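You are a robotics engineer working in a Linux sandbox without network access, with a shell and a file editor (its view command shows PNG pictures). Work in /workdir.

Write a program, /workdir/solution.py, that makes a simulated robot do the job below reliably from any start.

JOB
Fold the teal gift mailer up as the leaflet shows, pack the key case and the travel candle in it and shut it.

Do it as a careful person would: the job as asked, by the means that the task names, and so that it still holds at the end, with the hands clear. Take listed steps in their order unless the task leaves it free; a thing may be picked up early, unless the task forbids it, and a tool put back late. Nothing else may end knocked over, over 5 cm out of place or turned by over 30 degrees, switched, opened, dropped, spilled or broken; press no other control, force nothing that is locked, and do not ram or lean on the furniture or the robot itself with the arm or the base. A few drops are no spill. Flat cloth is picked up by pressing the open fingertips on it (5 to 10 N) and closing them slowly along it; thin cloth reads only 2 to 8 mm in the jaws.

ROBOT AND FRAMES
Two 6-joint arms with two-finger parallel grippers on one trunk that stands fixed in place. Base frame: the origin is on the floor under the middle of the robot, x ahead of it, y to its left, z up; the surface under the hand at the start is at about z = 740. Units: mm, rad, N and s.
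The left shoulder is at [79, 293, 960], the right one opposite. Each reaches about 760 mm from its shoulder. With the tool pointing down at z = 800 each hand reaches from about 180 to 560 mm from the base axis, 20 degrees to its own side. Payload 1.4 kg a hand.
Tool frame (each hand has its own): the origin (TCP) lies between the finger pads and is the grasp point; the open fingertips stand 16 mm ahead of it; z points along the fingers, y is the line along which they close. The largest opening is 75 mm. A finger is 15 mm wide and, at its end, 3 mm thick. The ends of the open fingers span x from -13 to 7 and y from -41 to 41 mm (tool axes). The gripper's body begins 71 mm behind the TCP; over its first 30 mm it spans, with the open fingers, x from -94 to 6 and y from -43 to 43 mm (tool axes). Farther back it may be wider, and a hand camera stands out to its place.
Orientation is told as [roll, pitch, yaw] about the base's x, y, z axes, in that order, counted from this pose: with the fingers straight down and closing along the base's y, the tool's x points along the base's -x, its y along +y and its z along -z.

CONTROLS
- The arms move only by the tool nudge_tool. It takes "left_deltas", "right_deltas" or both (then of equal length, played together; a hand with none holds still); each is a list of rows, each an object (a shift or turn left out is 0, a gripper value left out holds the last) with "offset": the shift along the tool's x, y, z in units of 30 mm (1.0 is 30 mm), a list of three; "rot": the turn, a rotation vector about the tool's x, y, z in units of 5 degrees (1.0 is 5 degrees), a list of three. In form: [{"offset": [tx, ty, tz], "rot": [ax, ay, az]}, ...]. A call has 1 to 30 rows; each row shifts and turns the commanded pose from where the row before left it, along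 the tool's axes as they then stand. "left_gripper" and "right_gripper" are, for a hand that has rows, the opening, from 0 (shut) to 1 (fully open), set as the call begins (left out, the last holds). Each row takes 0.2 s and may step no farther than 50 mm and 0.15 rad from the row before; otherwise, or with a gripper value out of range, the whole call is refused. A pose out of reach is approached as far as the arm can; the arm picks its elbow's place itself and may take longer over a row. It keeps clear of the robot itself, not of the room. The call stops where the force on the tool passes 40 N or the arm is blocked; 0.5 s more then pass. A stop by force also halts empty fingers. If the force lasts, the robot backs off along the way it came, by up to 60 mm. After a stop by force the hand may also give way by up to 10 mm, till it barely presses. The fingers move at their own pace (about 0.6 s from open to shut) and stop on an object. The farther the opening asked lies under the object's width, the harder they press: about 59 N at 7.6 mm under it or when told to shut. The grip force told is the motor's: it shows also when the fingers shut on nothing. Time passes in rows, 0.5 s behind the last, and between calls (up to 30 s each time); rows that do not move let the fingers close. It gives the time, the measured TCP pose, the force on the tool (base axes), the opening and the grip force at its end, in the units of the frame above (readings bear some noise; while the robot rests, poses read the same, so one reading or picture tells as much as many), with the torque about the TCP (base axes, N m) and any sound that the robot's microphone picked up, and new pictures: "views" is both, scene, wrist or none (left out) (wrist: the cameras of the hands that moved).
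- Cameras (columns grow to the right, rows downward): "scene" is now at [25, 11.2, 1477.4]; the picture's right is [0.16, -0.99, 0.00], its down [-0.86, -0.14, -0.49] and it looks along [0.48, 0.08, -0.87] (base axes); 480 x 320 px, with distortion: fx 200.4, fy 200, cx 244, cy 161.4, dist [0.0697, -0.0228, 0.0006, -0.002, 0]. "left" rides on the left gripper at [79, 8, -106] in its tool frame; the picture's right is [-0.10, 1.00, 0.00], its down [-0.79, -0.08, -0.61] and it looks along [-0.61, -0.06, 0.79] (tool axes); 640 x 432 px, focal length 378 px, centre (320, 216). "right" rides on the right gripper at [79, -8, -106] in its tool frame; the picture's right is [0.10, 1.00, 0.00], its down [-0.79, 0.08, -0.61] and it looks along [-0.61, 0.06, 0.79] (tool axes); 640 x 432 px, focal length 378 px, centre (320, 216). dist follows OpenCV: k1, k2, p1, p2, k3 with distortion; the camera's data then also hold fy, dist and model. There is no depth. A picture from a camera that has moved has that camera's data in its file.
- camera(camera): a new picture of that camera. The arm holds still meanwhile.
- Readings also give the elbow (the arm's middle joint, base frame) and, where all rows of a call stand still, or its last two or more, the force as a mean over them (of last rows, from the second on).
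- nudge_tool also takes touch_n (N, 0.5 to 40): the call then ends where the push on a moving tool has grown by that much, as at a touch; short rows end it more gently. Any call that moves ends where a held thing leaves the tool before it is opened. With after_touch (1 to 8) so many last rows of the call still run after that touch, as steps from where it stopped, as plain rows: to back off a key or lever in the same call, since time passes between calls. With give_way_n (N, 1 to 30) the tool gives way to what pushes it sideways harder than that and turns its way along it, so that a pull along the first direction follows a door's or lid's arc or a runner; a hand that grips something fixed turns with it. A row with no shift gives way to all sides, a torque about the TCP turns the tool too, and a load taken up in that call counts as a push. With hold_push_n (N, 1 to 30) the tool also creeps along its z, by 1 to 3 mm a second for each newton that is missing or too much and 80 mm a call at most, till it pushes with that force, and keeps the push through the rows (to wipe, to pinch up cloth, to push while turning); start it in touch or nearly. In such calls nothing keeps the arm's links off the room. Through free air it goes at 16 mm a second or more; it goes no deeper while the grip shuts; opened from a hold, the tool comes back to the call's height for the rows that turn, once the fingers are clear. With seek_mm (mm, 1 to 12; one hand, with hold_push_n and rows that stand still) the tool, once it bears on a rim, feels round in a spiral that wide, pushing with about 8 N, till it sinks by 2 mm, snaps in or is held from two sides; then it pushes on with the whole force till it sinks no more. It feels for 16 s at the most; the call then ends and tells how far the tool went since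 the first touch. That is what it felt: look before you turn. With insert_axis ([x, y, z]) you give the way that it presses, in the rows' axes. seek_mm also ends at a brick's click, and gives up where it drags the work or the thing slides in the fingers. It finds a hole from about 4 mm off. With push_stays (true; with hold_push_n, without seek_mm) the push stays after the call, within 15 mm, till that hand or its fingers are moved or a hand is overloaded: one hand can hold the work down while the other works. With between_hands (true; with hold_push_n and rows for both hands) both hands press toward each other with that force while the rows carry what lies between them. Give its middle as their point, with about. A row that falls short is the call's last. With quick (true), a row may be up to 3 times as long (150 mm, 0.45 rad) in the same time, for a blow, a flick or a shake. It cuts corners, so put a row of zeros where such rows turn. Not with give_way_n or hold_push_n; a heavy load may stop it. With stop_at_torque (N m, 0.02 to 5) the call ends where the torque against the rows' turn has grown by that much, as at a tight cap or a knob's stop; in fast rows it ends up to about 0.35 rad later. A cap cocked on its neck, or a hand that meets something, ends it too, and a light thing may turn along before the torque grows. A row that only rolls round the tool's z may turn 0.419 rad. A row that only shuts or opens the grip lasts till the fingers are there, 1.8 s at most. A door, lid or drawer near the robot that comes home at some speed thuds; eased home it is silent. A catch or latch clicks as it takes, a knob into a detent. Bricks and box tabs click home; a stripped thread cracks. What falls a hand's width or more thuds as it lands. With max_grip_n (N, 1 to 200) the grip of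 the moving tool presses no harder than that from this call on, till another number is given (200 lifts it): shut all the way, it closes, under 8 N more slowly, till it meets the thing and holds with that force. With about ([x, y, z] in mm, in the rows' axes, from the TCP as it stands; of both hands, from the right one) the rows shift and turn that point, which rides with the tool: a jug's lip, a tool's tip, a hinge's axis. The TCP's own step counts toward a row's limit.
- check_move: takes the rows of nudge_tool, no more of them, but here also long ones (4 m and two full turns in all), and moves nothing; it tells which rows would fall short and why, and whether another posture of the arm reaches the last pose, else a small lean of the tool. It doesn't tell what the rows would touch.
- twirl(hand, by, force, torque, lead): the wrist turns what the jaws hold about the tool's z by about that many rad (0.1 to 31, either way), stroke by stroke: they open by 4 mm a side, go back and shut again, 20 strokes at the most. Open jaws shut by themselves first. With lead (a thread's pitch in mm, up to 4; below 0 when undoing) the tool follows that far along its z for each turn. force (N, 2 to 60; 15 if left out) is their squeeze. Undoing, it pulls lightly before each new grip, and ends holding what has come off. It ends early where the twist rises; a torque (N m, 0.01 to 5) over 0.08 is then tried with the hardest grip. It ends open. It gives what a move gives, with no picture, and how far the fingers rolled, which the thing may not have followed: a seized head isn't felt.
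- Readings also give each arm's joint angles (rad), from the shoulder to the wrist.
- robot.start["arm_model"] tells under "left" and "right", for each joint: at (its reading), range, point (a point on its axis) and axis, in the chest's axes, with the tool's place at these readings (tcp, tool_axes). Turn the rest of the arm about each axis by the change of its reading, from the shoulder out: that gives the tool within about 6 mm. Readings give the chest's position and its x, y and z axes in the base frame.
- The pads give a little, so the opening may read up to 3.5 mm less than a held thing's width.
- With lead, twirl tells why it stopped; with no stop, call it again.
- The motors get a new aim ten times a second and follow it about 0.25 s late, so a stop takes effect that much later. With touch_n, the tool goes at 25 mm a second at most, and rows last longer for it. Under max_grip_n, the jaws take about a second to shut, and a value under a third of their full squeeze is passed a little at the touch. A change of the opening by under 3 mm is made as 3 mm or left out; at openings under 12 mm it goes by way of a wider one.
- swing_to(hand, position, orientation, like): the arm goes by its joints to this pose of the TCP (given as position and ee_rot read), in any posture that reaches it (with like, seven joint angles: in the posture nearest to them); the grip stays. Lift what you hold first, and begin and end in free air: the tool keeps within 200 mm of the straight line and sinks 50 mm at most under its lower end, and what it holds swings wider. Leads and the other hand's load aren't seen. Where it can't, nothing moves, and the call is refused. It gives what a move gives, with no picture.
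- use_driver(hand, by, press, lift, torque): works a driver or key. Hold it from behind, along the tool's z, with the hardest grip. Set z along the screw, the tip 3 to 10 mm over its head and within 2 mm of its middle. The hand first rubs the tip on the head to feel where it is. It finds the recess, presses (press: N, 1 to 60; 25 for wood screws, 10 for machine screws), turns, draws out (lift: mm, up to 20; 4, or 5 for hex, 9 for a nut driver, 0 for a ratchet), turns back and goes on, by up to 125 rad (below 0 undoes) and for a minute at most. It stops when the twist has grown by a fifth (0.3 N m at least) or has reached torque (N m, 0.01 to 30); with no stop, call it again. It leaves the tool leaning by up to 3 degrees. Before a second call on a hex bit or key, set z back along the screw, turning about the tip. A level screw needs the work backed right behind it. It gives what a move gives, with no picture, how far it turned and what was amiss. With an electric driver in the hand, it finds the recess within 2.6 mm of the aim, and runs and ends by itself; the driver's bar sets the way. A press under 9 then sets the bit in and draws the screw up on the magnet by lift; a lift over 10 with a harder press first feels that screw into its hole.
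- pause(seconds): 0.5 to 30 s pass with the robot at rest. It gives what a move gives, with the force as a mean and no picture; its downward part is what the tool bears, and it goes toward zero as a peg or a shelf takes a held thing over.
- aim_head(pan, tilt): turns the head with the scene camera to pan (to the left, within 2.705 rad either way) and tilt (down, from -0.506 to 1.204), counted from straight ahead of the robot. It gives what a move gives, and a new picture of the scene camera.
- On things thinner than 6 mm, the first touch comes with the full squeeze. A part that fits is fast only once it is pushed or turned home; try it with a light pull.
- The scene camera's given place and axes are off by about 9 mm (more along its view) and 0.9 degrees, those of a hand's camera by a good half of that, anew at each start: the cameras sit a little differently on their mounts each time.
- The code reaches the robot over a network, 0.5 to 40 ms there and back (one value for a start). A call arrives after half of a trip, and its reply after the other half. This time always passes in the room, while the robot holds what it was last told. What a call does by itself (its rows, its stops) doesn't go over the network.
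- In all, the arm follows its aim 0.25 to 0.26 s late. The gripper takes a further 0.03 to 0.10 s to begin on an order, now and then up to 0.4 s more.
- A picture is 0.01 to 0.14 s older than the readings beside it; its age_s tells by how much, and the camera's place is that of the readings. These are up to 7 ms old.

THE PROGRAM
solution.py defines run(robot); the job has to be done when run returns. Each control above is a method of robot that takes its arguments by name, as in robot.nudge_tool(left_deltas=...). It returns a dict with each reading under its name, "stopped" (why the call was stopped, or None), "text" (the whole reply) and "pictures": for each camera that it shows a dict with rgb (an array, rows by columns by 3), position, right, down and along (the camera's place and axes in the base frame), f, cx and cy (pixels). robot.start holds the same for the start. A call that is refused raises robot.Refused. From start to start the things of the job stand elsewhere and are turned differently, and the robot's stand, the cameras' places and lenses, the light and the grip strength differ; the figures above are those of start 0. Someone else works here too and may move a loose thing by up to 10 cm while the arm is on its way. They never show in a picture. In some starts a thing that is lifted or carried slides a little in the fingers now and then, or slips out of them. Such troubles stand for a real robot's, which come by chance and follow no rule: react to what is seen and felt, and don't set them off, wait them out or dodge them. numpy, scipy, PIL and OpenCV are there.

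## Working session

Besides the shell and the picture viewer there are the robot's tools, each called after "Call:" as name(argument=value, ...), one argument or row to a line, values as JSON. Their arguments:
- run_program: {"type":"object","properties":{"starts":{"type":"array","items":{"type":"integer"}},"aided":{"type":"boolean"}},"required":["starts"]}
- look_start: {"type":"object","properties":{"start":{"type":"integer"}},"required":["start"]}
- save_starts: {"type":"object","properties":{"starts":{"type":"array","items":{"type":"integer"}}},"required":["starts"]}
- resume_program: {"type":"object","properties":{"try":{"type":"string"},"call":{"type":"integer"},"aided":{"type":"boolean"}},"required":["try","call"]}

Start 0 reads:
time: 0.0
left_position: [362.8, 162.9, 952.6]
left_ee_rot: [0.004, -0.016, 0.0]
left_contact_force: [-0.4, 0.4, 1.2]
left_ft_torque: [-0.01, 0.0, 0.01]
left_width: 75.0
left_grasp_force: 0.0
left_joint angles: [0.38, 0.38, 0.0, 1.477, 1.272, 1.58, 0.38]
left_elbow: [168.9, 255.9, 1205.0]
right_position: [277.3, -441.1, 977.0]
right_ee_rot: [-0.014, 0.004, -0.002]
right_contact_force: [0.0, 1.1, -0.7]
right_ft_torque: [-0.04, -0.01, 0.02]
right_width: 75.0
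right_grasp_force: 0.0
right_joint angles: [-0.487, 0.091, 0.0, 1.744, 1.304, 1.585, -0.485]
right_elbow: [99.1, -321.0, 1223.1]
chest position: [0.1, -0.1, 960.1]
chest axes: [[1.0, 0.0, 0.0], [0.0, 1.0, 0.0], [0.0, 0.0, 1.0]]
head pan, tilt: [0.157, 1.063]
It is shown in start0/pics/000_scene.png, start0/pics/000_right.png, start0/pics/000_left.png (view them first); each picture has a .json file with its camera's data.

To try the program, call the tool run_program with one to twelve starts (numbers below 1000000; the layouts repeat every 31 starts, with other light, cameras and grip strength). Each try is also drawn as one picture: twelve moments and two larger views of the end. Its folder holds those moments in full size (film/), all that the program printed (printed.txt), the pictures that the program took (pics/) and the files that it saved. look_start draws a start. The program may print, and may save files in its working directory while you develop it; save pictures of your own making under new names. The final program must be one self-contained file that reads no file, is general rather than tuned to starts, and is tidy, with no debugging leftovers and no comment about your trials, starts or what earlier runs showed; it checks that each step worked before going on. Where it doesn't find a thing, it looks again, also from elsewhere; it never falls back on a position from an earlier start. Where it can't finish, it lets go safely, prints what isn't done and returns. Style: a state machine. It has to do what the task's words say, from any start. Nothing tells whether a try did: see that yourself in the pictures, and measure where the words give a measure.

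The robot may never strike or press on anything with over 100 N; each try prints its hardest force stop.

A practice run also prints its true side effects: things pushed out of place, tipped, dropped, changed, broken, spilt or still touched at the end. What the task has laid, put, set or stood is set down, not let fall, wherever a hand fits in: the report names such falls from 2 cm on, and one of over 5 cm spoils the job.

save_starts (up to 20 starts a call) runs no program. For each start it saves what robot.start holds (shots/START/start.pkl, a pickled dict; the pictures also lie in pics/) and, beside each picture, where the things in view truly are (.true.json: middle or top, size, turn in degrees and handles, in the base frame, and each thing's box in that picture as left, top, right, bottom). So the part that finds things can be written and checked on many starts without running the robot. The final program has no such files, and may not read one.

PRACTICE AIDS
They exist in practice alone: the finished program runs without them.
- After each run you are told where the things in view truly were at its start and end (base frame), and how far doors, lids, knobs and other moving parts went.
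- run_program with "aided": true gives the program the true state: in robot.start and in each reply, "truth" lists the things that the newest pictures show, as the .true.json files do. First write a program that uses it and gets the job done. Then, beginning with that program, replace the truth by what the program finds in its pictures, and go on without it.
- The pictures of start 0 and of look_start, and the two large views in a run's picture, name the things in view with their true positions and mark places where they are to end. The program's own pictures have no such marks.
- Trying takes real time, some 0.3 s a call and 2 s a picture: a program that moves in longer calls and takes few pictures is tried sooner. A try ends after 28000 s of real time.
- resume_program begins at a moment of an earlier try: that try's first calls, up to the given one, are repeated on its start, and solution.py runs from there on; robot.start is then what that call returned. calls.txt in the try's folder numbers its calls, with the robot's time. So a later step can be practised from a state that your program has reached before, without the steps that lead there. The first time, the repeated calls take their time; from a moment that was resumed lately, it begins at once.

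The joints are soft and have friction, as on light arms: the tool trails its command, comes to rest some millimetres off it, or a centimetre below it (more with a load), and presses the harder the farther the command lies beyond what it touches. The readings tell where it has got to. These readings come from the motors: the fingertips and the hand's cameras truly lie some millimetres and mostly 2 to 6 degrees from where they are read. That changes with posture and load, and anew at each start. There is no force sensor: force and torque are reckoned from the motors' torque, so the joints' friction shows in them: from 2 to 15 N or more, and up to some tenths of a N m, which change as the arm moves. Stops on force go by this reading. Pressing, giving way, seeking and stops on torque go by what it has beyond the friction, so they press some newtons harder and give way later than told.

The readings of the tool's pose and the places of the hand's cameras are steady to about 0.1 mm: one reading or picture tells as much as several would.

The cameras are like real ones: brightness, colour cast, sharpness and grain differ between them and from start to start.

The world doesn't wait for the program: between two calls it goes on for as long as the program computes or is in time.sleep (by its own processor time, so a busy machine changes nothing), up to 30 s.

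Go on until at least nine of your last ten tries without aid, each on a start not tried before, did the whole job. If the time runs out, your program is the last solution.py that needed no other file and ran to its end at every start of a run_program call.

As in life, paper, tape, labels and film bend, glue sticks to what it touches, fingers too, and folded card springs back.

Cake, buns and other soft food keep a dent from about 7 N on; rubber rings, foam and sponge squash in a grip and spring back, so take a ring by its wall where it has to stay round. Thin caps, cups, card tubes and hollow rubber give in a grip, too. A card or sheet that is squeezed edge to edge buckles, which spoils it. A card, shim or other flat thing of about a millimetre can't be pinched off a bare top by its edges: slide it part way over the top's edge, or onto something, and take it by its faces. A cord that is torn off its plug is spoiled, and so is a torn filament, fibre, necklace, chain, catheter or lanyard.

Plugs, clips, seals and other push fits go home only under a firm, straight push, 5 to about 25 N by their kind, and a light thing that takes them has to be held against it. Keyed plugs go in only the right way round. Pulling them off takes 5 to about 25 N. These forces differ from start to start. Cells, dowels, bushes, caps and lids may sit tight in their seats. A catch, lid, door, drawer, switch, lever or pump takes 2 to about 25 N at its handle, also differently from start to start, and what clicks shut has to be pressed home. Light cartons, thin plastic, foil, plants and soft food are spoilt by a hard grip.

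```bash
cd /workdir; ls -laR . | head -50; cat start0/pics/*.json; nproc; free -g
```

```text
.:
total 16
drwxr-xr-x  4 agent agent 4096 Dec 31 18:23 .
drwxr-xr-x 22 root  root  4096 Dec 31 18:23 ..
drwxr-xr-x  2 agent agent 4096 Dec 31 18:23 pics
drwxr-xr-x  3 agent agent 4096 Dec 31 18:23 start0

./pics:
total 8
drwxr-xr-x 2 agent agent 4096 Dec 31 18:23 .
drwxr-xr-x 4 agent agent 4096 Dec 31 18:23 ..

./start0:
total 12
drwxr-xr-x 3 agent agent 4096 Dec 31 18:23 .
drwxr-xr-x 4 agent agent 4096 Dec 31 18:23 ..
drwxr-xr-x 2 agent agent 4096 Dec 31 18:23 pics

./start0/pics:
total 932
drwxr-xr-x 2 agent agent   4096 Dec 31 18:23 .
drwxr-xr-x 3 agent agent   4096 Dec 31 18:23 ..
-rw-r--r-- 1 agent agent    197 Jan  1  1970 000_left.json
-rw-r--r-- 1 agent agent 318888 Jan  1  1970 000_left.png
-rw-r--r-- 1 agent agent    196 Jan  1  1970 000_right.json
-rw-r--r-- 1 agent agent 392637 Jan  1  1970 000_right.png
-rw-r--r-- 1 agent agent    269 Jan  1  1970 000_scene.json
-rw-r--r-- 1 agent agent 217693 Jan  1  1970 000_scene.png
{"position": [281.8, 169.6, 1058.8], "right": [0.0982, 0.9952, 0.0044], "down": [0.7774, -0.0795, 0.6239], "along": [0.6213, -0.0579, -0.7814], "f": 378.5, "cx": 320.0, "cy": 216.0, "age_s": 0.112}{"position": [198.8, -447.3, 1083.3], "right": [-0.0954, 0.9953, -0.0152], "down": [0.7895, 0.085, 0.6078], "along": [0.6064, 0.046, -0.7939], "f": 378.5, "cx": 320.0, "cy": 216.0, "age_s": 0.107}{"position": [25.0, 11.2, 1477.4], "right": [0.1561, -0.9877, 0.0], "down": [-0.8627, -0.1364, -0.487], "along": [0.481, 0.076, -0.8734], "f": 200.4, "cx": 244.0, "cy": 161.4, "fy": 200.0, "dist": [0.0697, -0.0228, 0.0006, -0.002, 0], "model": "radial", "age_s": 0.119}2
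               total        used        free      shared  buff/cache   available
Mem:               3           0           3           0           0           3
Swap:              0           0           0
```

View /workdir/start0/pics/000_scene.png

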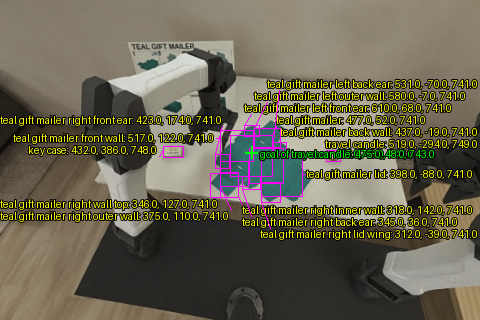

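View /workdir/start0/pics/000_left.png

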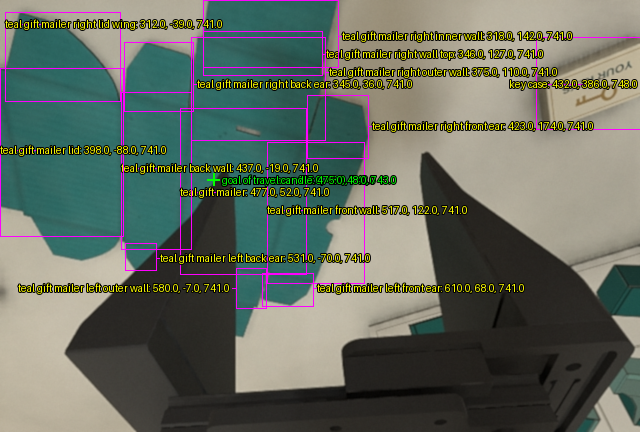

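View /workdir/start0/pics/000_right.png

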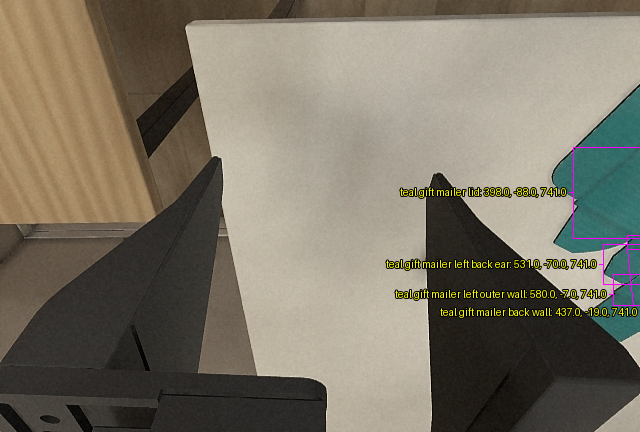

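Call:
save_starts(
  starts=[0,1,2,3,4,5,6,7,8,9,10,11,12,13,14,15,16,17,18,19],
)

```text
shots/0: start.pkl, pics/000_scene.true.json, pics/000_right.true.json, pics/000_left.true.json
shots/1: start.pkl, pics/000_scene.true.json, pics/000_right.true.json, pics/000_left.true.json
shots/2: start.pkl, pics/000_scene.true.json, pics/000_right.true.json, pics/000_left.true.json
shots/3: start.pkl, pics/000_scene.true.json, pics/000_right.true.json, pics/000_left.true.json
shots/4: start.pkl, pics/000_scene.true.json, pics/000_right.true.json, pics/000_left.true.json
shots/5: start.pkl, pics/000_scene.true.json, pics/000_right.true.json, pics/000_left.true.json
shots/6: start.pkl, pics/000_scene.true.json, pics/000_right.true.json, pics/000_left.true.json
shots/7: start.pkl, pics/000_scene.true.json, pics/000_right.true.json, pics/000_left.true.json
shots/8: start.pkl, pics/000_scene.true.json, pics/000_right.true.json, pics/000_left.true.json
shots/9: start.pkl, pics/000_scene.true.json, pics/000_right.true.json, pics/000_left.true.json
shots/10: start.pkl, pics/000_scene.true.json, pics/000_right.true.json, pics/000_left.true.json
shots/11: start.pkl, pics/000_scene.true.json, pics/000_right.true.json, pics/000_left.true.json
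shots/12: start.pkl, pics/000_scene.true.json, pics/000_right.true.json, pics/000_left.true.json
shots/13: start.pkl, pics/000_scene.true.json, pics/000_right.true.json, pics/000_left.true.json
shots/14: start.pkl, pics/000_scene.true.json, pics/000_right.true.json, pics/000_left.true.json
shots/15: start.pkl, pics/000_scene.true.json, pics/000_right.true.json, pics/000_left.true.json
shots/16: start.pkl, pics/000_scene.true.json, pics/000_right.true.json, pics/000_left.true.json
shots/17: start.pkl, pics/000_scene.true.json, pics/000_right.true.json, pics/000_left.true.json
shots/18: start.pkl, pics/000_scene.true.json, pics/000_right.true.json, pics/000_left.true.json
shots/19: start.pkl, pics/000_scene.true.json, pics/000_right.true.json, pics/000_left.true.json
```

Call:
look_start(
  start=1,
)

```text
time: 0.0
left_position: [324.6, 78.3, 952.8]
left_ee_rot: [-0.009, 0.0, 0.0]
left_contact_force: [-0.2, -0.4, 0.3]
left_ft_torque: [0.0, 0.0, 0.0]
left_width: 75.0
left_grasp_force: 0.1
left_joint angles: [0.62, 0.415, 0.0, 1.428, 1.293, 1.564, 0.62]
left_elbow: [163.0, 226.0, 1201.0]
right_position: [306.3, -248.1, 952.3]
right_ee_rot: [0.01, -0.003, 0.004]
right_contact_force: [0.0, -0.3, -0.8]
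right_ft_torque: [0.03, -0.03, 0.03]
right_width: 75.0
right_grasp_force: 0.1
right_joint angles: [0.173, 0.089, 0.0, 1.843, 1.204, 1.562, 0.169]
right_elbow: [103.0, -293.0, 1222.8]
chest position: [0.1, 0.1, 959.8]
chest axes: [[1.0, 0.0, 0.0], [0.0, 1.0, 0.0], [0.0, 0.0, 1.0]]
head pan, tilt: [0.188, 0.986]
pictures: runs/002_start1/pics/000_scene.png, runs/002_start1/pics/000_right.png, runs/002_start1/pics/000_left.png
```

```bash
cd /workdir; ls -R shots/0 runs; cat shots/0/pics/000_scene.true.json; python3 -c "
import pickle
d=pickle.load(open('shots/0/start.pkl','rb'))
for k,v in d.items():
    if k!='pictures': print(k,repr(v))
print({k:{a:(b if a!='rgb' else b.shape) for a,b in v.items()} for k,v in d['pictures'].items()})
"
```

```text
runs:
002_start1

runs/002_start1:
pics

runs/002_start1/pics:
000_left.json
000_left.png
000_right.json
000_right.png
000_scene.json
000_scene.png

shots/0:
pics
start.pkl

shots/0/pics:
000_left.json
000_left.png
000_left.true.json
000_right.json
000_right.png
000_right.true.json
000_scene.json
000_scene.png
000_scene.true.json
{"time_s": 0.0, "things": [{"name": "teal gift mailer", "centre": [477.0, 52.0, 741.0], "size": [176.0, 103.0, 3.0], "yaw": 150.0, "tilt": 0, "foot_top_z": [740.0, 743.0], "box": [230, 135, 272, 176]}, {"name": "key case", "centre": [432.0, 386.0, 748.0], "size": [75.0, 45.0, 17.0], "yaw": -79.0, "tilt": 0, "foot_top_z": [740.0, 757.0], "box": [163, 146, 183, 157]}, {"name": "teal gift mailer inside", "top": [475.0, 48.0, 743.0], "size": [132.0, 76.0], "yaw": 150.0}, {"name": "travel candle", "centre": [519.0, -294.0, 749.0], "size": [49.0, 49.0, 18.0], "yaw": 9.0, "tilt": 0, "foot_top_z": [740.0, 758.0], "box": [326, 150, 340, 161]}, {"name": "teal gift mailer right wall top", "centre": [346.0, 127.0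, 741.0], "moves": "turns", "axis": [0.5, 0.87, 0.0], "pivot": [349.0, 125.0, 741.0], "now": -0.0, "shut_open": [90.0, 0.0], "box": [220, 172, 238, 186]}, {"name": "teal gift mailer right inner wall", "centre": [318.0, 142.0, 741.0], "handles": [[300.0, 153.0, 741.0]], "moves": "turns", "axis": [0.5, 0.87, 0.0], "pivot": [343.0, 128.0, 741.0], "now": -0.0, "shut_open": [90.0, 0.0], "box": [210, 173, 238, 197]}, {"name": "teal gift mailer right front ear", "centre": [423.0, 174.0, 741.0], "handles": [[407.0, 179.0, 741.0]], "moves": "turns", "axis": [0.5, 0.87, 0.0], "pivot": [444.0, 165.0, 741.0], "now": -0.0, "shut_open": [90.0, 0.0], "box": [215, 154, 229, 168]}, {"name": "teal gift mailer right outer wall", "centre": [375.0, 110.0, 741.0], "moves": "turns", "axis": [0.5, 0.87, 0.0], "pivot": [401.0, 96.0, 741.0], "now": -0.0, "shut_open": [90.0, 0.0], "box": [220, 161, 248, 186]}, {"name": "teal gift mailer right back ear", "centre": [345.0, 36.0, 741.0], "handles": [[332.0, 48.0, 741.0]], "moves": "turns", "axis": [0.5, 0.87, 0.0], "pivot": [363.0, 23.0, 741.0], "now": 0.0, "shut_open": [90.0, 0.0], "box": [242, 176, 260, 189]}, {"name": "teal gift mailer front wall", "centre": [517.0, 122.0, 741.0], "moves": "turns", "axis": [0.87, -0.5, 0.0], "pivot": [503.0, 97.0, 741.0], "now": 0.0, "shut_open": [90.0, 0.0], "box": [220, 130, 253, 161]}, {"name": "teal gift mailer back wall", "centre": [437.0, -19.0, 741.0], "moves": "turns", "axis": [-0.87, 0.5, 0.0], "pivot": [452.0, 7.0, 741.0], "now": -0.0, "shut_open": [90.0, 0.0], "box": [249, 148, 283, 183]}, {"name": "teal gift mailer right lid wing", "centre": [312.0, -39.0, 741.0], "handles": [[289.0, -38.0, 741.0]], "moves": "turns", "axis": [0.5, 0.87, 0.0], "pivot": [332.0, -48.0, 741.0], "now": 0.0, "shut_open": [90.0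, 0.0], "box": [261, 182, 280, 202]}, {"name": "teal gift mailer lid", "centre": [398.0, -88.0, 741.0], "moves": "turns", "axis": [-0.87, 0.5, 0.0], "pivot": [423.0, -44.0, 741.0], "now": -0.0, "shut_open": [90.0, 0.0], "box": [261, 156, 302, 196]}, {"name": "teal gift mailer left front ear", "centre": [610.0, 68.0, 741.0], "handles": [[623.0, 56.0, 741.0]], "moves": "turns", "axis": [-0.5, -0.87, 0.0], "pivot": [591.0, 81.0, 741.0], "now": -0.0, "shut_open": [90.0, 0.0], "box": [244, 125, 259, 136]}, {"name": "teal gift mailer left outer wall", "centre": [580.0, -7.0, 741.0], "moves": "turns", "axis": [-0.5, -0.87, 0.0], "pivot": [554.0, 8.0, 741.0], "now": -0.0, "shut_open": [90.0, 0.0], "box": [254, 128, 280, 147]}, {"name": "teal gift mailer left back ear", "centre": [531.0, -70.0, 741.0], "handles": [[548.0, -76.0, 741.0]], "moves": "turns", "axis": [-0.5, -0.87, 0.0], "pivot": [511.0, -61.0, 741.0], "now": 0.0, "shut_open": [90.0, 0.0], "box": [273, 142, 286, 154]}]}stopped None
text 'time: 0.0\nleft_position: [362.8, 162.9, 952.6]\nleft_ee_rot: [0.004, -0.016, 0.0]\nleft_contact_force: [-0.4, 0.4, 1.2]\nleft_ft_torque: [-0.01, 0.0, 0.01]\nleft_width: 75.0\nleft_grasp_force: 0.0\nleft_joint angles: [0.38, 0.38, 0.0, 1.477, 1.272, 1.58, 0.38]\nleft_elbow: [168.9, 255.9, 1205.0]\nright_position: [277.3, -441.1, 977.0]\nright_ee_rot: [-0.014, 0.004, -0.002]\nright_contact_force: [0.0, 1.1, -0.7]\nright_ft_torque: [-0.04, -0.01, 0.02]\nright_width: 75.0\nright_grasp_force: 0.0\nright_joint angles: [-0.487, 0.091, 0.0, 1.744, 1.304, 1.585, -0.485]\nright_elbow: [99.1, -321.0, 1223.1]\nchest position: [0.1, -0.1, 960.1]\nchest axes: [[1.0, 0.0, 0.0], [0.0, 1.0, 0.0], [0.0, 0.0, 1.0]]\nhead pan, tilt: [0.157, 1.063]'
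time 0.0
left_position [362.8, 162.9, 952.6]
left_ee_rot [0.004, -0.016, 0.0]
left_contact_force [-0.4, 0.4, 1.2]
left_ft_torque [-0.01, 0.0, 0.01]
left_width 75.0
left_grasp_force 0.0
left_joint angles [0.38, 0.38, 0.0, 1.477, 1.272, 1.58, 0.38]
left_elbow [168.9, 255.9, 1205.0]
right_position [277.3, -441.1, 977.0]
right_ee_rot [-0.014, 0.004, -0.002]
right_contact_force [0.0, 1.1, -0.7]
right_ft_torque [-0.04, -0.01, 0.02]
right_width 75.0
right_grasp_force 0.0
right_joint angles [-0.487, 0.091, 0.0, 1.744, 1.304, 1.585, -0.485]
right_elbow [99.1, -321.0, 1223.1]
chest position [0.1, -0.1, 960.1]
chest axes [[1.0, 0.0, 0.0], [0.0, 1.0, 0.0], [0.0, 0.0, 1.0]]
head pan, tilt [0.157, 1.063]
arm_model {'left': {'at': [0.38048, 0.38013, 0.0, 1.47655, 1.27235, 1.58022, 0.37996], 'range': [[-2.58309, 3.01942], [-1.53589, 2.05949], [0.0, 0.0], [0.03491, 3.05433], [-1.53589, 1.53589], [0.03491, 3.10669], [-2.05949, 2.05949]], 'point': [[60.0, 300.0, -40.9], [78.6, 292.5, 0.0], [78.6, 292.5, 0.0], [169.5, 256.2, 245.2], [403.4, 162.6, 233.7], [441.0, 147.6, 160.2], [404.9, 162.4, 124.4]], 'axis': [[0.0, 0.0, -1.0], [0.3714, 0.9285, 0.0], [0.0, 0.0, 0.0], [0.3714, 0.9285, 0.0], [0.3714, 0.9285, 0.0], [0.9284, -0.3714, 0.0128], [-0.0154, -0.0041, 0.9999]], 'slides': [False, False, False, False, False, False, False], 'tcp': [362.9, 162.9, -7.3], 'tool_axes': [[-0.9999, 0.0005, -0.0154], [0.0004, 1.0, 0.0041], [0.0154, 0.0041, -0.9999]]}, 'right': {'at': [-0.48695, 0.09111, 0.0, 1.74323, 1.30428, 1.58546, -0.48538], 'range': [[-2.58309, 3.01942], [-1.53589, 2.05949], [0.0, 0.0], [0.03491, 3.05433], [-1.53589, 1.53589], [0.03491, 3.10669], [-2.05949, 2.05949]], 'point': [[60.0, -300.0, -40.9], [77.7, -309.3, 0.0], [77.7, -309.3, 0.0], [98.9, -320.6, 262.9], [321.8, -438.6, 257.0], [356.9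, -457.2, 183.1], [321.8, -439.2, 147.7]], 'axis': [[0.0, 0.0, 1.0], [0.4679, 0.8838, 0.0], [0.0, 0.0, 0.0], [0.4679, 0.8838, 0.0], [0.4679, 0.8838, 0.0], [-0.8838, 0.4679, -0.003], [-0.0042, -0.0143, -0.9999]], 'slides': [False, False, False, False, False, False, False], 'tcp': [277.3, -441.0, 16.9], 'tool_axes': [[-1.0, 0.0016, 0.0042], [0.0016, 0.9999, -0.0143], [-0.0042, -0.0143, -0.9999]]}}
{'scene': {'position': array([  25. ,   11.2, 1477.4]), 'right': array([ 0.1561, -0.9877,  0.    ]), 'down': array([-0.8627, -0.1364, -0.487 ]), 'along': array([ 0.481 ,  0.076 , -0.8734]), 'f': 200.4, 'cx': 244.0, 'cy': 161.4, 'fy': 200.0, 'dist': array([ 0.0697, -0.0228,  0.0006, -0.002 ,  0.    ]), 'model': 'radial', 'age_s': 0.119, 'rgb': (320, 480, 3)}, 'right': {'position': array([ 198.8, -447.3, 1083.3]), 'right': array([-0.0954,  0.9953, -0.0152]), 'down': array([0.7895, 0.085 , 0.6078]), 'along': array([ 0.6064,  0.046 , -0.7939]), 'f': 378.5, 'cx': 320.0, 'cy': 216.0, 'age_s': 0.107, 'rgb': (432, 640, 3)}, 'left': {'position': array([ 281.8,  169.6, 1058.8]), 'right': array([0.0982, 0.9952, 0.0044]), 'down': array([ 0.7774, -0.0795,  0.6239]), 'along': array([ 0.6213, -0.0579, -0.7814]), 'f': 378.5, 'cx': 320.0, 'cy': 216.0, 'age_s': 0.112, 'rgb': (432, 640, 3)}}
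```

View /workdir/runs/002_start1/pics/000_scene.png

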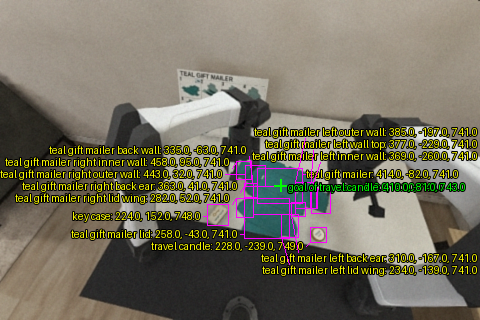

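Call:
save_starts(
  starts=[20,21,22,23,24,25,26,27,28,29,30,31,32,33,34,35,36,37,38,39],
)

```text
shots/20: start.pkl, pics/000_scene.true.json, pics/000_right.true.json, pics/000_left.true.json
shots/21: start.pkl, pics/000_scene.true.json, pics/000_right.true.json, pics/000_left.true.json
shots/22: start.pkl, pics/000_scene.true.json, pics/000_right.true.json, pics/000_left.true.json
shots/23: start.pkl, pics/000_scene.true.json, pics/000_right.true.json, pics/000_left.true.json
shots/24: start.pkl, pics/000_scene.true.json, pics/000_right.true.json, pics/000_left.true.json
shots/25: start.pkl, pics/000_scene.true.json, pics/000_right.true.json, pics/000_left.true.json
shots/26: start.pkl, pics/000_scene.true.json, pics/000_right.true.json, pics/000_left.true.json
shots/27: start.pkl, pics/000_scene.true.json, pics/000_right.true.json, pics/000_left.true.json
shots/28: start.pkl, pics/000_scene.true.json, pics/000_right.true.json, pics/000_left.true.json
shots/29: start.pkl, pics/000_scene.true.json, pics/000_right.true.json, pics/000_left.true.json
shots/30: start.pkl, pics/000_scene.true.json, pics/000_right.true.json, pics/000_left.true.json
shots/31: start.pkl, pics/000_scene.true.json, pics/000_right.true.json, pics/000_left.true.json
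shots/32: start.pkl, pics/000_scene.true.json, pics/000_right.true.json, pics/000_left.true.json
shots/33: start.pkl, pics/000_scene.true.json, pics/000_right.true.json, pics/000_left.true.json
shots/34: start.pkl, pics/000_scene.true.json, pics/000_right.true.json, pics/000_left.true.json
shots/35: start.pkl, pics/000_scene.true.json, pics/000_right.true.json, pics/000_left.true.json
shots/36: start.pkl, pics/000_scene.true.json, pics/000_right.true.json, pics/000_left.true.json
shots/37: start.pkl, pics/000_scene.true.json, pics/000_right.true.json, pics/000_left.true.json
shots/38: start.pkl, pics/000_scene.true.json, pics/000_right.true.json, pics/000_left.true.json
shots/39: start.pkl, pics/000_scene.true.json, pics/000_right.true.json, pics/000_left.true.json
```

```bash
cd /workdir; mkdir -p v; python3 -c "
import pickle,json,numpy as np,cv2
ims=[]
for s in range(20):
    d=pickle.load(open(f'shots/{s}/start.pkl','rb'))
    im=d['pictures']['scene']['rgb'][:,:,::-1].copy()
    cv2.putText(im,str(s),(5,25),0,0.9,(0,0,255),2)
    ims.append(im)
for k in range(2):
    g=np.vstack([np.hstack(ims[k*9+r*3:k*9+r*3+3]) for r in range(3)])
    cv2.imwrite(f'v/sheet{k}.png',g)
for s in range(40):
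    th={}
    for c in ['scene','left','right']:
        try:
            for t in json.load(open(f'shots/{s}/pics/000_{c}.true.json'))['things']: th[t['name']]=t
        except Exception as e: pass
    if not th: continue
    print(s,[(n,t.get('centre',t.get('top')),t['size'],t['yaw']) for n,t in th.items() if 'size' in t])
"
```

```text
0 [('teal gift mailer', [477.0, 52.0, 741.0], [176.0, 103.0, 3.0], 150.0), ('key case', [432.0, 386.0, 748.0], [75.0, 45.0, 17.0], -79.0), ('teal gift mailer inside', [475.0, 48.0, 743.0], [132.0, 76.0], 150.0), ('travel candle', [519.0, -294.0, 749.0], [49.0, 49.0, 18.0], 9.0)]
1 [('teal gift mailer', [414.0, -82.0, 741.0], [176.0, 103.0, 3.0], 76.0), ('key case', [224.0, 152.0, 748.0], [75.0, 45.0, 17.0], -25.0), ('teal gift mailer inside', [410.0, -81.0, 743.0], [132.0, 76.0], 76.0), ('travel candle', [228.0, -239.0, 749.0], [49.0, 49.0, 18.0], -43.0)]
2 [('teal gift mailer', [344.0, 55.0, 741.0], [176.0, 103.0, 3.0], -110.0), ('key case', [373.0, 431.0, 748.0], [75.0, 45.0, 17.0], 99.0), ('teal gift mailer inside', [348.0, 54.0, 743.0], [132.0, 76.0], -110.0), ('travel candle', [273.0, -262.0, 749.0], [49.0, 49.0, 18.0], -85.0)]
3 [('teal gift mailer', [376.0, -16.0, 741.0], [176.0, 103.0, 3.0], -82.0), ('key case', [475.0, 291.0, 748.0], [75.0, 45.0, 17.0], -176.0), ('teal gift mailer inside', [380.0, -15.0, 743.0], [132.0, 76.0], -82.0), ('travel candle', [473.0, -322.0, 749.0], [49.0, 49.0, 18.0], -135.0)]
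4 [('teal gift mailer', [466.0, -114.0, 741.0], [176.0, 103.0, 3.0], -114.0), ('key case', [356.0, 83.0, 748.0], [75.0, 45.0, 17.0], 35.0), ('teal gift mailer inside', [470.0, -116.0, 743.0], [132.0, 76.0], -114.0), ('travel candle', [307.0, -342.0, 749.0], [49.0, 49.0, 18.0], -115.0)]
5 [('teal gift mailer', [488.0, -92.0, 741.0], [176.0, 103.0, 3.0], 20.0), ('key case', [609.0, 182.0, 748.0], [75.0, 45.0, 17.0], -150.0), ('teal gift mailer inside', [486.0, -88.0, 743.0], [132.0, 76.0], 20.0), ('travel candle', [504.0, -325.0, 749.0], [49.0, 49.0, 18.0], 161.0)]
6 [('teal gift mailer', [460.0, 110.0, 741.0], [176.0, 103.0, 3.0], -117.0), ('key case', [345.0, 346.0, 748.0], [75.0, 45.0, 17.0], 177.0), ('teal gift mailer inside', [464.0, 108.0, 743.0], [132.0, 76.0], -117.0), ('travel candle', [593.0, -232.0, 749.0], [49.0, 49.0, 18.0], -9.0)]
7 [('teal gift mailer', [544.0, -1.0, 741.0], [176.0, 103.0, 3.0], 107.0), ('key case', [541.0, 363.0, 748.0], [75.0, 45.0, 17.0], -64.0), ('teal gift mailer inside', [540.0, -2.0, 743.0], [132.0, 76.0], 107.0), ('travel candle', [458.0, -224.0, 749.0], [49.0, 49.0, 18.0], 131.0)]
8 [('teal gift mailer', [348.0, -123.0, 741.0], [176.0, 103.0, 3.0], 126.0), ('key case', [248.0, 161.0, 748.0], [75.0, 45.0, 17.0], -124.0), ('teal gift mailer inside', [345.0, -126.0, 743.0], [132.0, 76.0], 126.0), ('travel candle', [397.0, -487.0, 749.0], [49.0, 49.0, 18.0], 107.0)]
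9 [('teal gift mailer', [386.0, -30.0, 741.0], [176.0, 103.0, 3.0], 12.0), ('key case', [453.0, 357.0, 748.0], [75.0, 45.0, 17.0], -55.0), ('teal gift mailer inside', [385.0, -26.0, 743.0], [132.0, 76.0], 12.0), ('travel candle', [487.0, -233.0, 749.0], [49.0, 49.0, 18.0], -130.0)]
10 [('teal gift mailer', [403.0, -59.0, 741.0], [176.0, 103.0, 3.0], 1.0), ('key case', [526.0, 300.0, 748.0], [75.0, 45.0, 17.0], 78.0), ('teal gift mailer inside', [403.0, -55.0, 743.0], [132.0, 76.0], 1.0), ('travel candle', [443.0, -235.0, 749.0], [49.0, 49.0, 18.0], 97.0)]
11 [('teal gift mailer', [430.0, -62.0, 741.0], [176.0, 103.0, 3.0], -91.0), ('key case', [496.0, 262.0, 748.0], [75.0, 45.0, 17.0], -178.0), ('teal gift mailer inside', [434.0, -62.0, 743.0], [132.0, 76.0], -91.0), ('travel candle', [567.0, -264.0, 749.0], [49.0, 49.0, 18.0], -3.0)]
12 [('teal gift mailer', [438.0, -76.0, 741.0], [176.0, 103.0, 3.0], 140.0), ('key case', [527.0, 141.0, 748.0], [75.0, 45.0, 17.0], -52.0), ('teal gift mailer inside', [435.0, -79.0, 743.0], [132.0, 76.0], 140.0), ('travel candle', [552.0, -301.0, 749.0], [49.0, 49.0, 18.0], 105.0)]
13 [('teal gift mailer', [466.0, -43.0, 741.0], [176.0, 103.0, 3.0], -128.0), ('key case', [292.0, 281.0, 748.0], [75.0, 45.0, 17.0], 63.0), ('teal gift mailer inside', [469.0, -46.0, 743.0], [132.0, 76.0], -128.0), ('travel candle', [449.0, -296.0, 749.0], [49.0, 49.0, 18.0], -145.0)]
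14 [('teal gift mailer', [461.0, 108.0, 741.0], [176.0, 103.0, 3.0], -147.0), ('key case', [483.0, 328.0, 748.0], [75.0, 45.0, 17.0], 23.0), ('teal gift mailer inside', [463.0, 105.0, 743.0], [132.0, 76.0], -147.0), ('travel candle', [394.0, -219.0, 749.0], [49.0, 49.0, 18.0], -4.0)]
15 [('teal gift mailer', [504.0, 80.0, 741.0], [176.0, 103.0, 3.0], 3.0), ('key case', [366.0, 387.0, 748.0], [75.0, 45.0, 17.0], -6.0), ('teal gift mailer inside', [504.0, 84.0, 743.0], [132.0, 76.0], 3.0), ('travel candle', [408.0, -229.0, 749.0], [49.0, 49.0, 18.0], -23.0)]
16 [('teal gift mailer', [434.0, 64.0, 741.0], [176.0, 103.0, 3.0], -118.0), ('key case', [450.0, 391.0, 748.0], [75.0, 45.0, 17.0], 145.0), ('teal gift mailer inside', [438.0, 62.0, 743.0], [132.0, 76.0], -118.0), ('travel candle', [426.0, -241.0, 749.0], [49.0, 49.0, 18.0], -18.0)]
17 [('teal gift mailer', [502.0, 33.0, 741.0], [176.0, 103.0, 3.0], 62.0), ('key case', [428.0, 391.0, 748.0], [75.0, 45.0, 17.0], -85.0), ('teal gift mailer inside', [498.0, 35.0, 743.0], [132.0, 76.0], 62.0), ('travel candle', [310.0, -185.0, 749.0], [49.0, 49.0, 18.0], 157.0)]
18 [('teal gift mailer', [317.0, 106.0, 741.0], [176.0, 103.0, 3.0], -118.0), ('key case', [341.0, 361.0, 748.0], [75.0, 45.0, 17.0], -126.0), ('teal gift mailer inside', [320.0, 105.0, 743.0], [132.0, 76.0], -118.0), ('travel candle', [477.0, -266.0, 749.0], [49.0, 49.0, 18.0], 118.0)]
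19 [('teal gift mailer', [397.0, -67.0, 741.0], [176.0, 103.0, 3.0], -107.0), ('key case', [350.0, 156.0, 748.0], [75.0, 45.0, 17.0], 95.0), ('teal gift mailer inside', [400.0, -68.0, 743.0], [132.0, 76.0], -107.0), ('travel candle', [213.0, -180.0, 749.0], [49.0, 49.0, 18.0], -44.0)]
20 [('teal gift mailer', [420.0, -180.0, 741.0], [176.0, 103.0, 3.0], -25.0), ('key case', [422.0, 357.0, 748.0], [75.0, 45.0, 17.0], -34.0), ('teal gift mailer inside', [421.0, -176.0, 743.0], [132.0, 76.0], -25.0), ('travel candle', [521.0, -372.0, 749.0], [49.0, 49.0, 18.0], -1.0)]
21 [('teal gift mailer', [431.0, -227.0, 741.0], [176.0, 103.0, 3.0], 85.0), ('key case', [420.0, 171.0, 748.0], [75.0, 45.0, 17.0], 92.0), ('teal gift mailer inside', [427.0, -226.0, 743.0], [132.0, 76.0], 85.0), ('travel candle', [278.0, -389.0, 749.0], [49.0, 49.0, 18.0], 53.0)]
22 [('teal gift mailer', [536.0, -111.0, 741.0], [176.0, 103.0, 3.0], 125.0), ('key case', [554.0, 137.0, 748.0], [75.0, 45.0, 17.0], 115.0), ('teal gift mailer inside', [533.0, -114.0, 743.0], [132.0, 76.0], 125.0), ('travel candle', [564.0, -412.0, 749.0], [49.0, 49.0, 18.0], 74.0)]
23 [('teal gift mailer', [513.0, -48.0, 741.0], [176.0, 103.0, 3.0], 49.0), ('key case', [422.0, 293.0, 748.0], [75.0, 45.0, 17.0], -88.0), ('teal gift mailer inside', [510.0, -46.0, 743.0], [132.0, 76.0], 49.0), ('travel candle', [692.0, -271.0, 749.0], [49.0, 49.0, 18.0], 175.0)]
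24 [('teal gift mailer', [471.0, 25.0, 741.0], [176.0, 103.0, 3.0], 54.0), ('key case', [372.0, 422.0, 748.0], [75.0, 45.0, 17.0], -69.0), ('teal gift mailer inside', [467.0, 27.0, 743.0], [132.0, 76.0], 54.0), ('travel candle', [553.0, -159.0, 749.0], [49.0, 49.0, 18.0], 131.0)]
25 [('teal gift mailer', [412.0, 60.0, 741.0], [176.0, 103.0, 3.0], -114.0), ('key case', [410.0, 409.0, 748.0], [75.0, 45.0, 17.0], -144.0), ('teal gift mailer inside', [416.0, 58.0, 743.0], [132.0, 76.0], -114.0), ('travel candle', [449.0, -161.0, 749.0], [49.0, 49.0, 18.0], -26.0)]
26 [('teal gift mailer', [465.0, -1.0, 741.0], [176.0, 103.0, 3.0], -113.0), ('key case', [340.0, 155.0, 748.0], [75.0, 45.0, 17.0], -98.0), ('teal gift mailer inside', [468.0, -2.0, 743.0], [132.0, 76.0], -113.0), ('travel candle', [472.0, -269.0, 749.0], [49.0, 49.0, 18.0], 50.0)]
27 [('teal gift mailer', [418.0, 71.0, 741.0], [176.0, 103.0, 3.0], 44.0), ('key case', [492.0, 348.0, 748.0], [75.0, 45.0, 17.0], -175.0), ('teal gift mailer inside', [416.0, 74.0, 743.0], [132.0, 76.0], 44.0), ('travel candle', [543.0, -194.0, 749.0], [49.0, 49.0, 18.0], 22.0)]
28 [('teal gift mailer', [408.0, -56.0, 741.0], [176.0, 103.0, 3.0], -57.0), ('key case', [485.0, 287.0, 748.0], [75.0, 45.0, 17.0], -150.0), ('teal gift mailer inside', [412.0, -54.0, 743.0], [132.0, 76.0], -57.0), ('travel candle', [629.0, -212.0, 749.0], [49.0, 49.0, 18.0], 74.0)]
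29 [('teal gift mailer', [440.0, 5.0, 741.0], [176.0, 103.0, 3.0], 9.0), ('key case', [272.0, 291.0, 748.0], [75.0, 45.0, 17.0], 137.0), ('teal gift mailer inside', [440.0, 9.0, 743.0], [132.0, 76.0], 9.0), ('travel candle', [431.0, -344.0, 749.0], [49.0, 49.0, 18.0], -137.0)]
30 [('teal gift mailer', [298.0, 89.0, 741.0], [176.0, 103.0, 3.0], -82.0), ('key case', [438.0, 314.0, 748.0], [75.0, 45.0, 17.0], -31.0), ('teal gift mailer inside', [302.0, 89.0, 743.0], [132.0, 76.0], -82.0), ('travel candle', [312.0, -157.0, 749.0], [49.0, 49.0, 18.0], -17.0)]
31 [('teal gift mailer', [477.0, 52.0, 741.0], [176.0, 103.0, 3.0], 150.0), ('key case', [432.0, 386.0, 748.0], [75.0, 45.0, 17.0], -79.0), ('teal gift mailer inside', [475.0, 48.0, 743.0], [132.0, 76.0], 150.0), ('travel candle', [519.0, -294.0, 749.0], [49.0, 49.0, 18.0], 9.0)]
32 [('teal gift mailer', [414.0, -82.0, 741.0], [176.0, 103.0, 3.0], 76.0), ('key case', [224.0, 152.0, 748.0], [75.0, 45.0, 17.0], -25.0), ('teal gift mailer inside', [410.0, -81.0, 743.0], [132.0, 76.0], 76.0), ('travel candle', [228.0, -239.0, 749.0], [49.0, 49.0, 18.0], -43.0)]
33 [('teal gift mailer', [344.0, 55.0, 741.0], [176.0, 103.0, 3.0], -110.0), ('key case', [373.0, 431.0, 748.0], [75.0, 45.0, 17.0], 99.0), ('teal gift mailer inside', [348.0, 54.0, 743.0], [132.0, 76.0], -110.0), ('travel candle', [273.0, -262.0, 749.0], [49.0, 49.0, 18.0], -85.0)]
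34 [('teal gift mailer', [376.0, -16.0, 741.0], [176.0, 103.0, 3.0], -82.0), ('key case', [475.0, 291.0, 748.0], [75.0, 45.0, 17.0], -176.0), ('teal gift mailer inside', [380.0, -15.0, 743.0], [132.0, 76.0], -82.0), ('travel candle', [473.0, -322.0, 749.0], [49.0, 49.0, 18.0], -135.0)]
35 [('teal gift mailer', [466.0, -114.0, 741.0], [176.0, 103.0, 3.0], -114.0), ('key case', [356.0, 83.0, 748.0], [75.0, 45.0, 17.0], 35.0), ('teal gift mailer inside', [470.0, -116.0, 743.0], [132.0, 76.0], -114.0), ('travel candle', [307.0, -342.0, 749.0], [49.0, 49.0, 18.0], -115.0)]
36 [('teal gift mailer', [488.0, -92.0, 741.0], [176.0, 103.0, 3.0], 20.0), ('key case', [609.0, 182.0, 748.0], [75.0, 45.0, 17.0], -150.0), ('teal gift mailer inside', [486.0, -88.0, 743.0], [132.0, 76.0], 20.0), ('travel candle', [504.0, -325.0, 749.0], [49.0, 49.0, 18.0], 161.0)]
37 [('teal gift mailer', [460.0, 110.0, 741.0], [176.0, 103.0, 3.0], -117.0), ('key case', [345.0, 346.0, 748.0], [75.0, 45.0, 17.0], 177.0), ('teal gift mailer inside', [464.0, 108.0, 743.0], [132.0, 76.0], -117.0), ('travel candle', [593.0, -232.0, 749.0], [49.0, 49.0, 18.0], -9.0)]
38 [('teal gift mailer', [544.0, -1.0, 741.0], [176.0, 103.0, 3.0], 107.0), ('key case', [541.0, 363.0, 748.0], [75.0, 45.0, 17.0], -64.0), ('teal gift mailer inside', [540.0, -2.0, 743.0], [132.0, 76.0], 107.0), ('travel candle', [458.0, -224.0, 749.0], [49.0, 49.0, 18.0], 131.0)]
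39 [('teal gift mailer', [348.0, -123.0, 741.0], [176.0, 103.0, 3.0], 126.0), ('key case', [248.0, 161.0, 748.0], [75.0, 45.0, 17.0], -124.0), ('teal gift mailer inside', [345.0, -126.0, 743.0], [132.0, 76.0], 126.0), ('travel candle', [397.0, -487.0, 749.0], [49.0, 49.0, 18.0], 107.0)]
```

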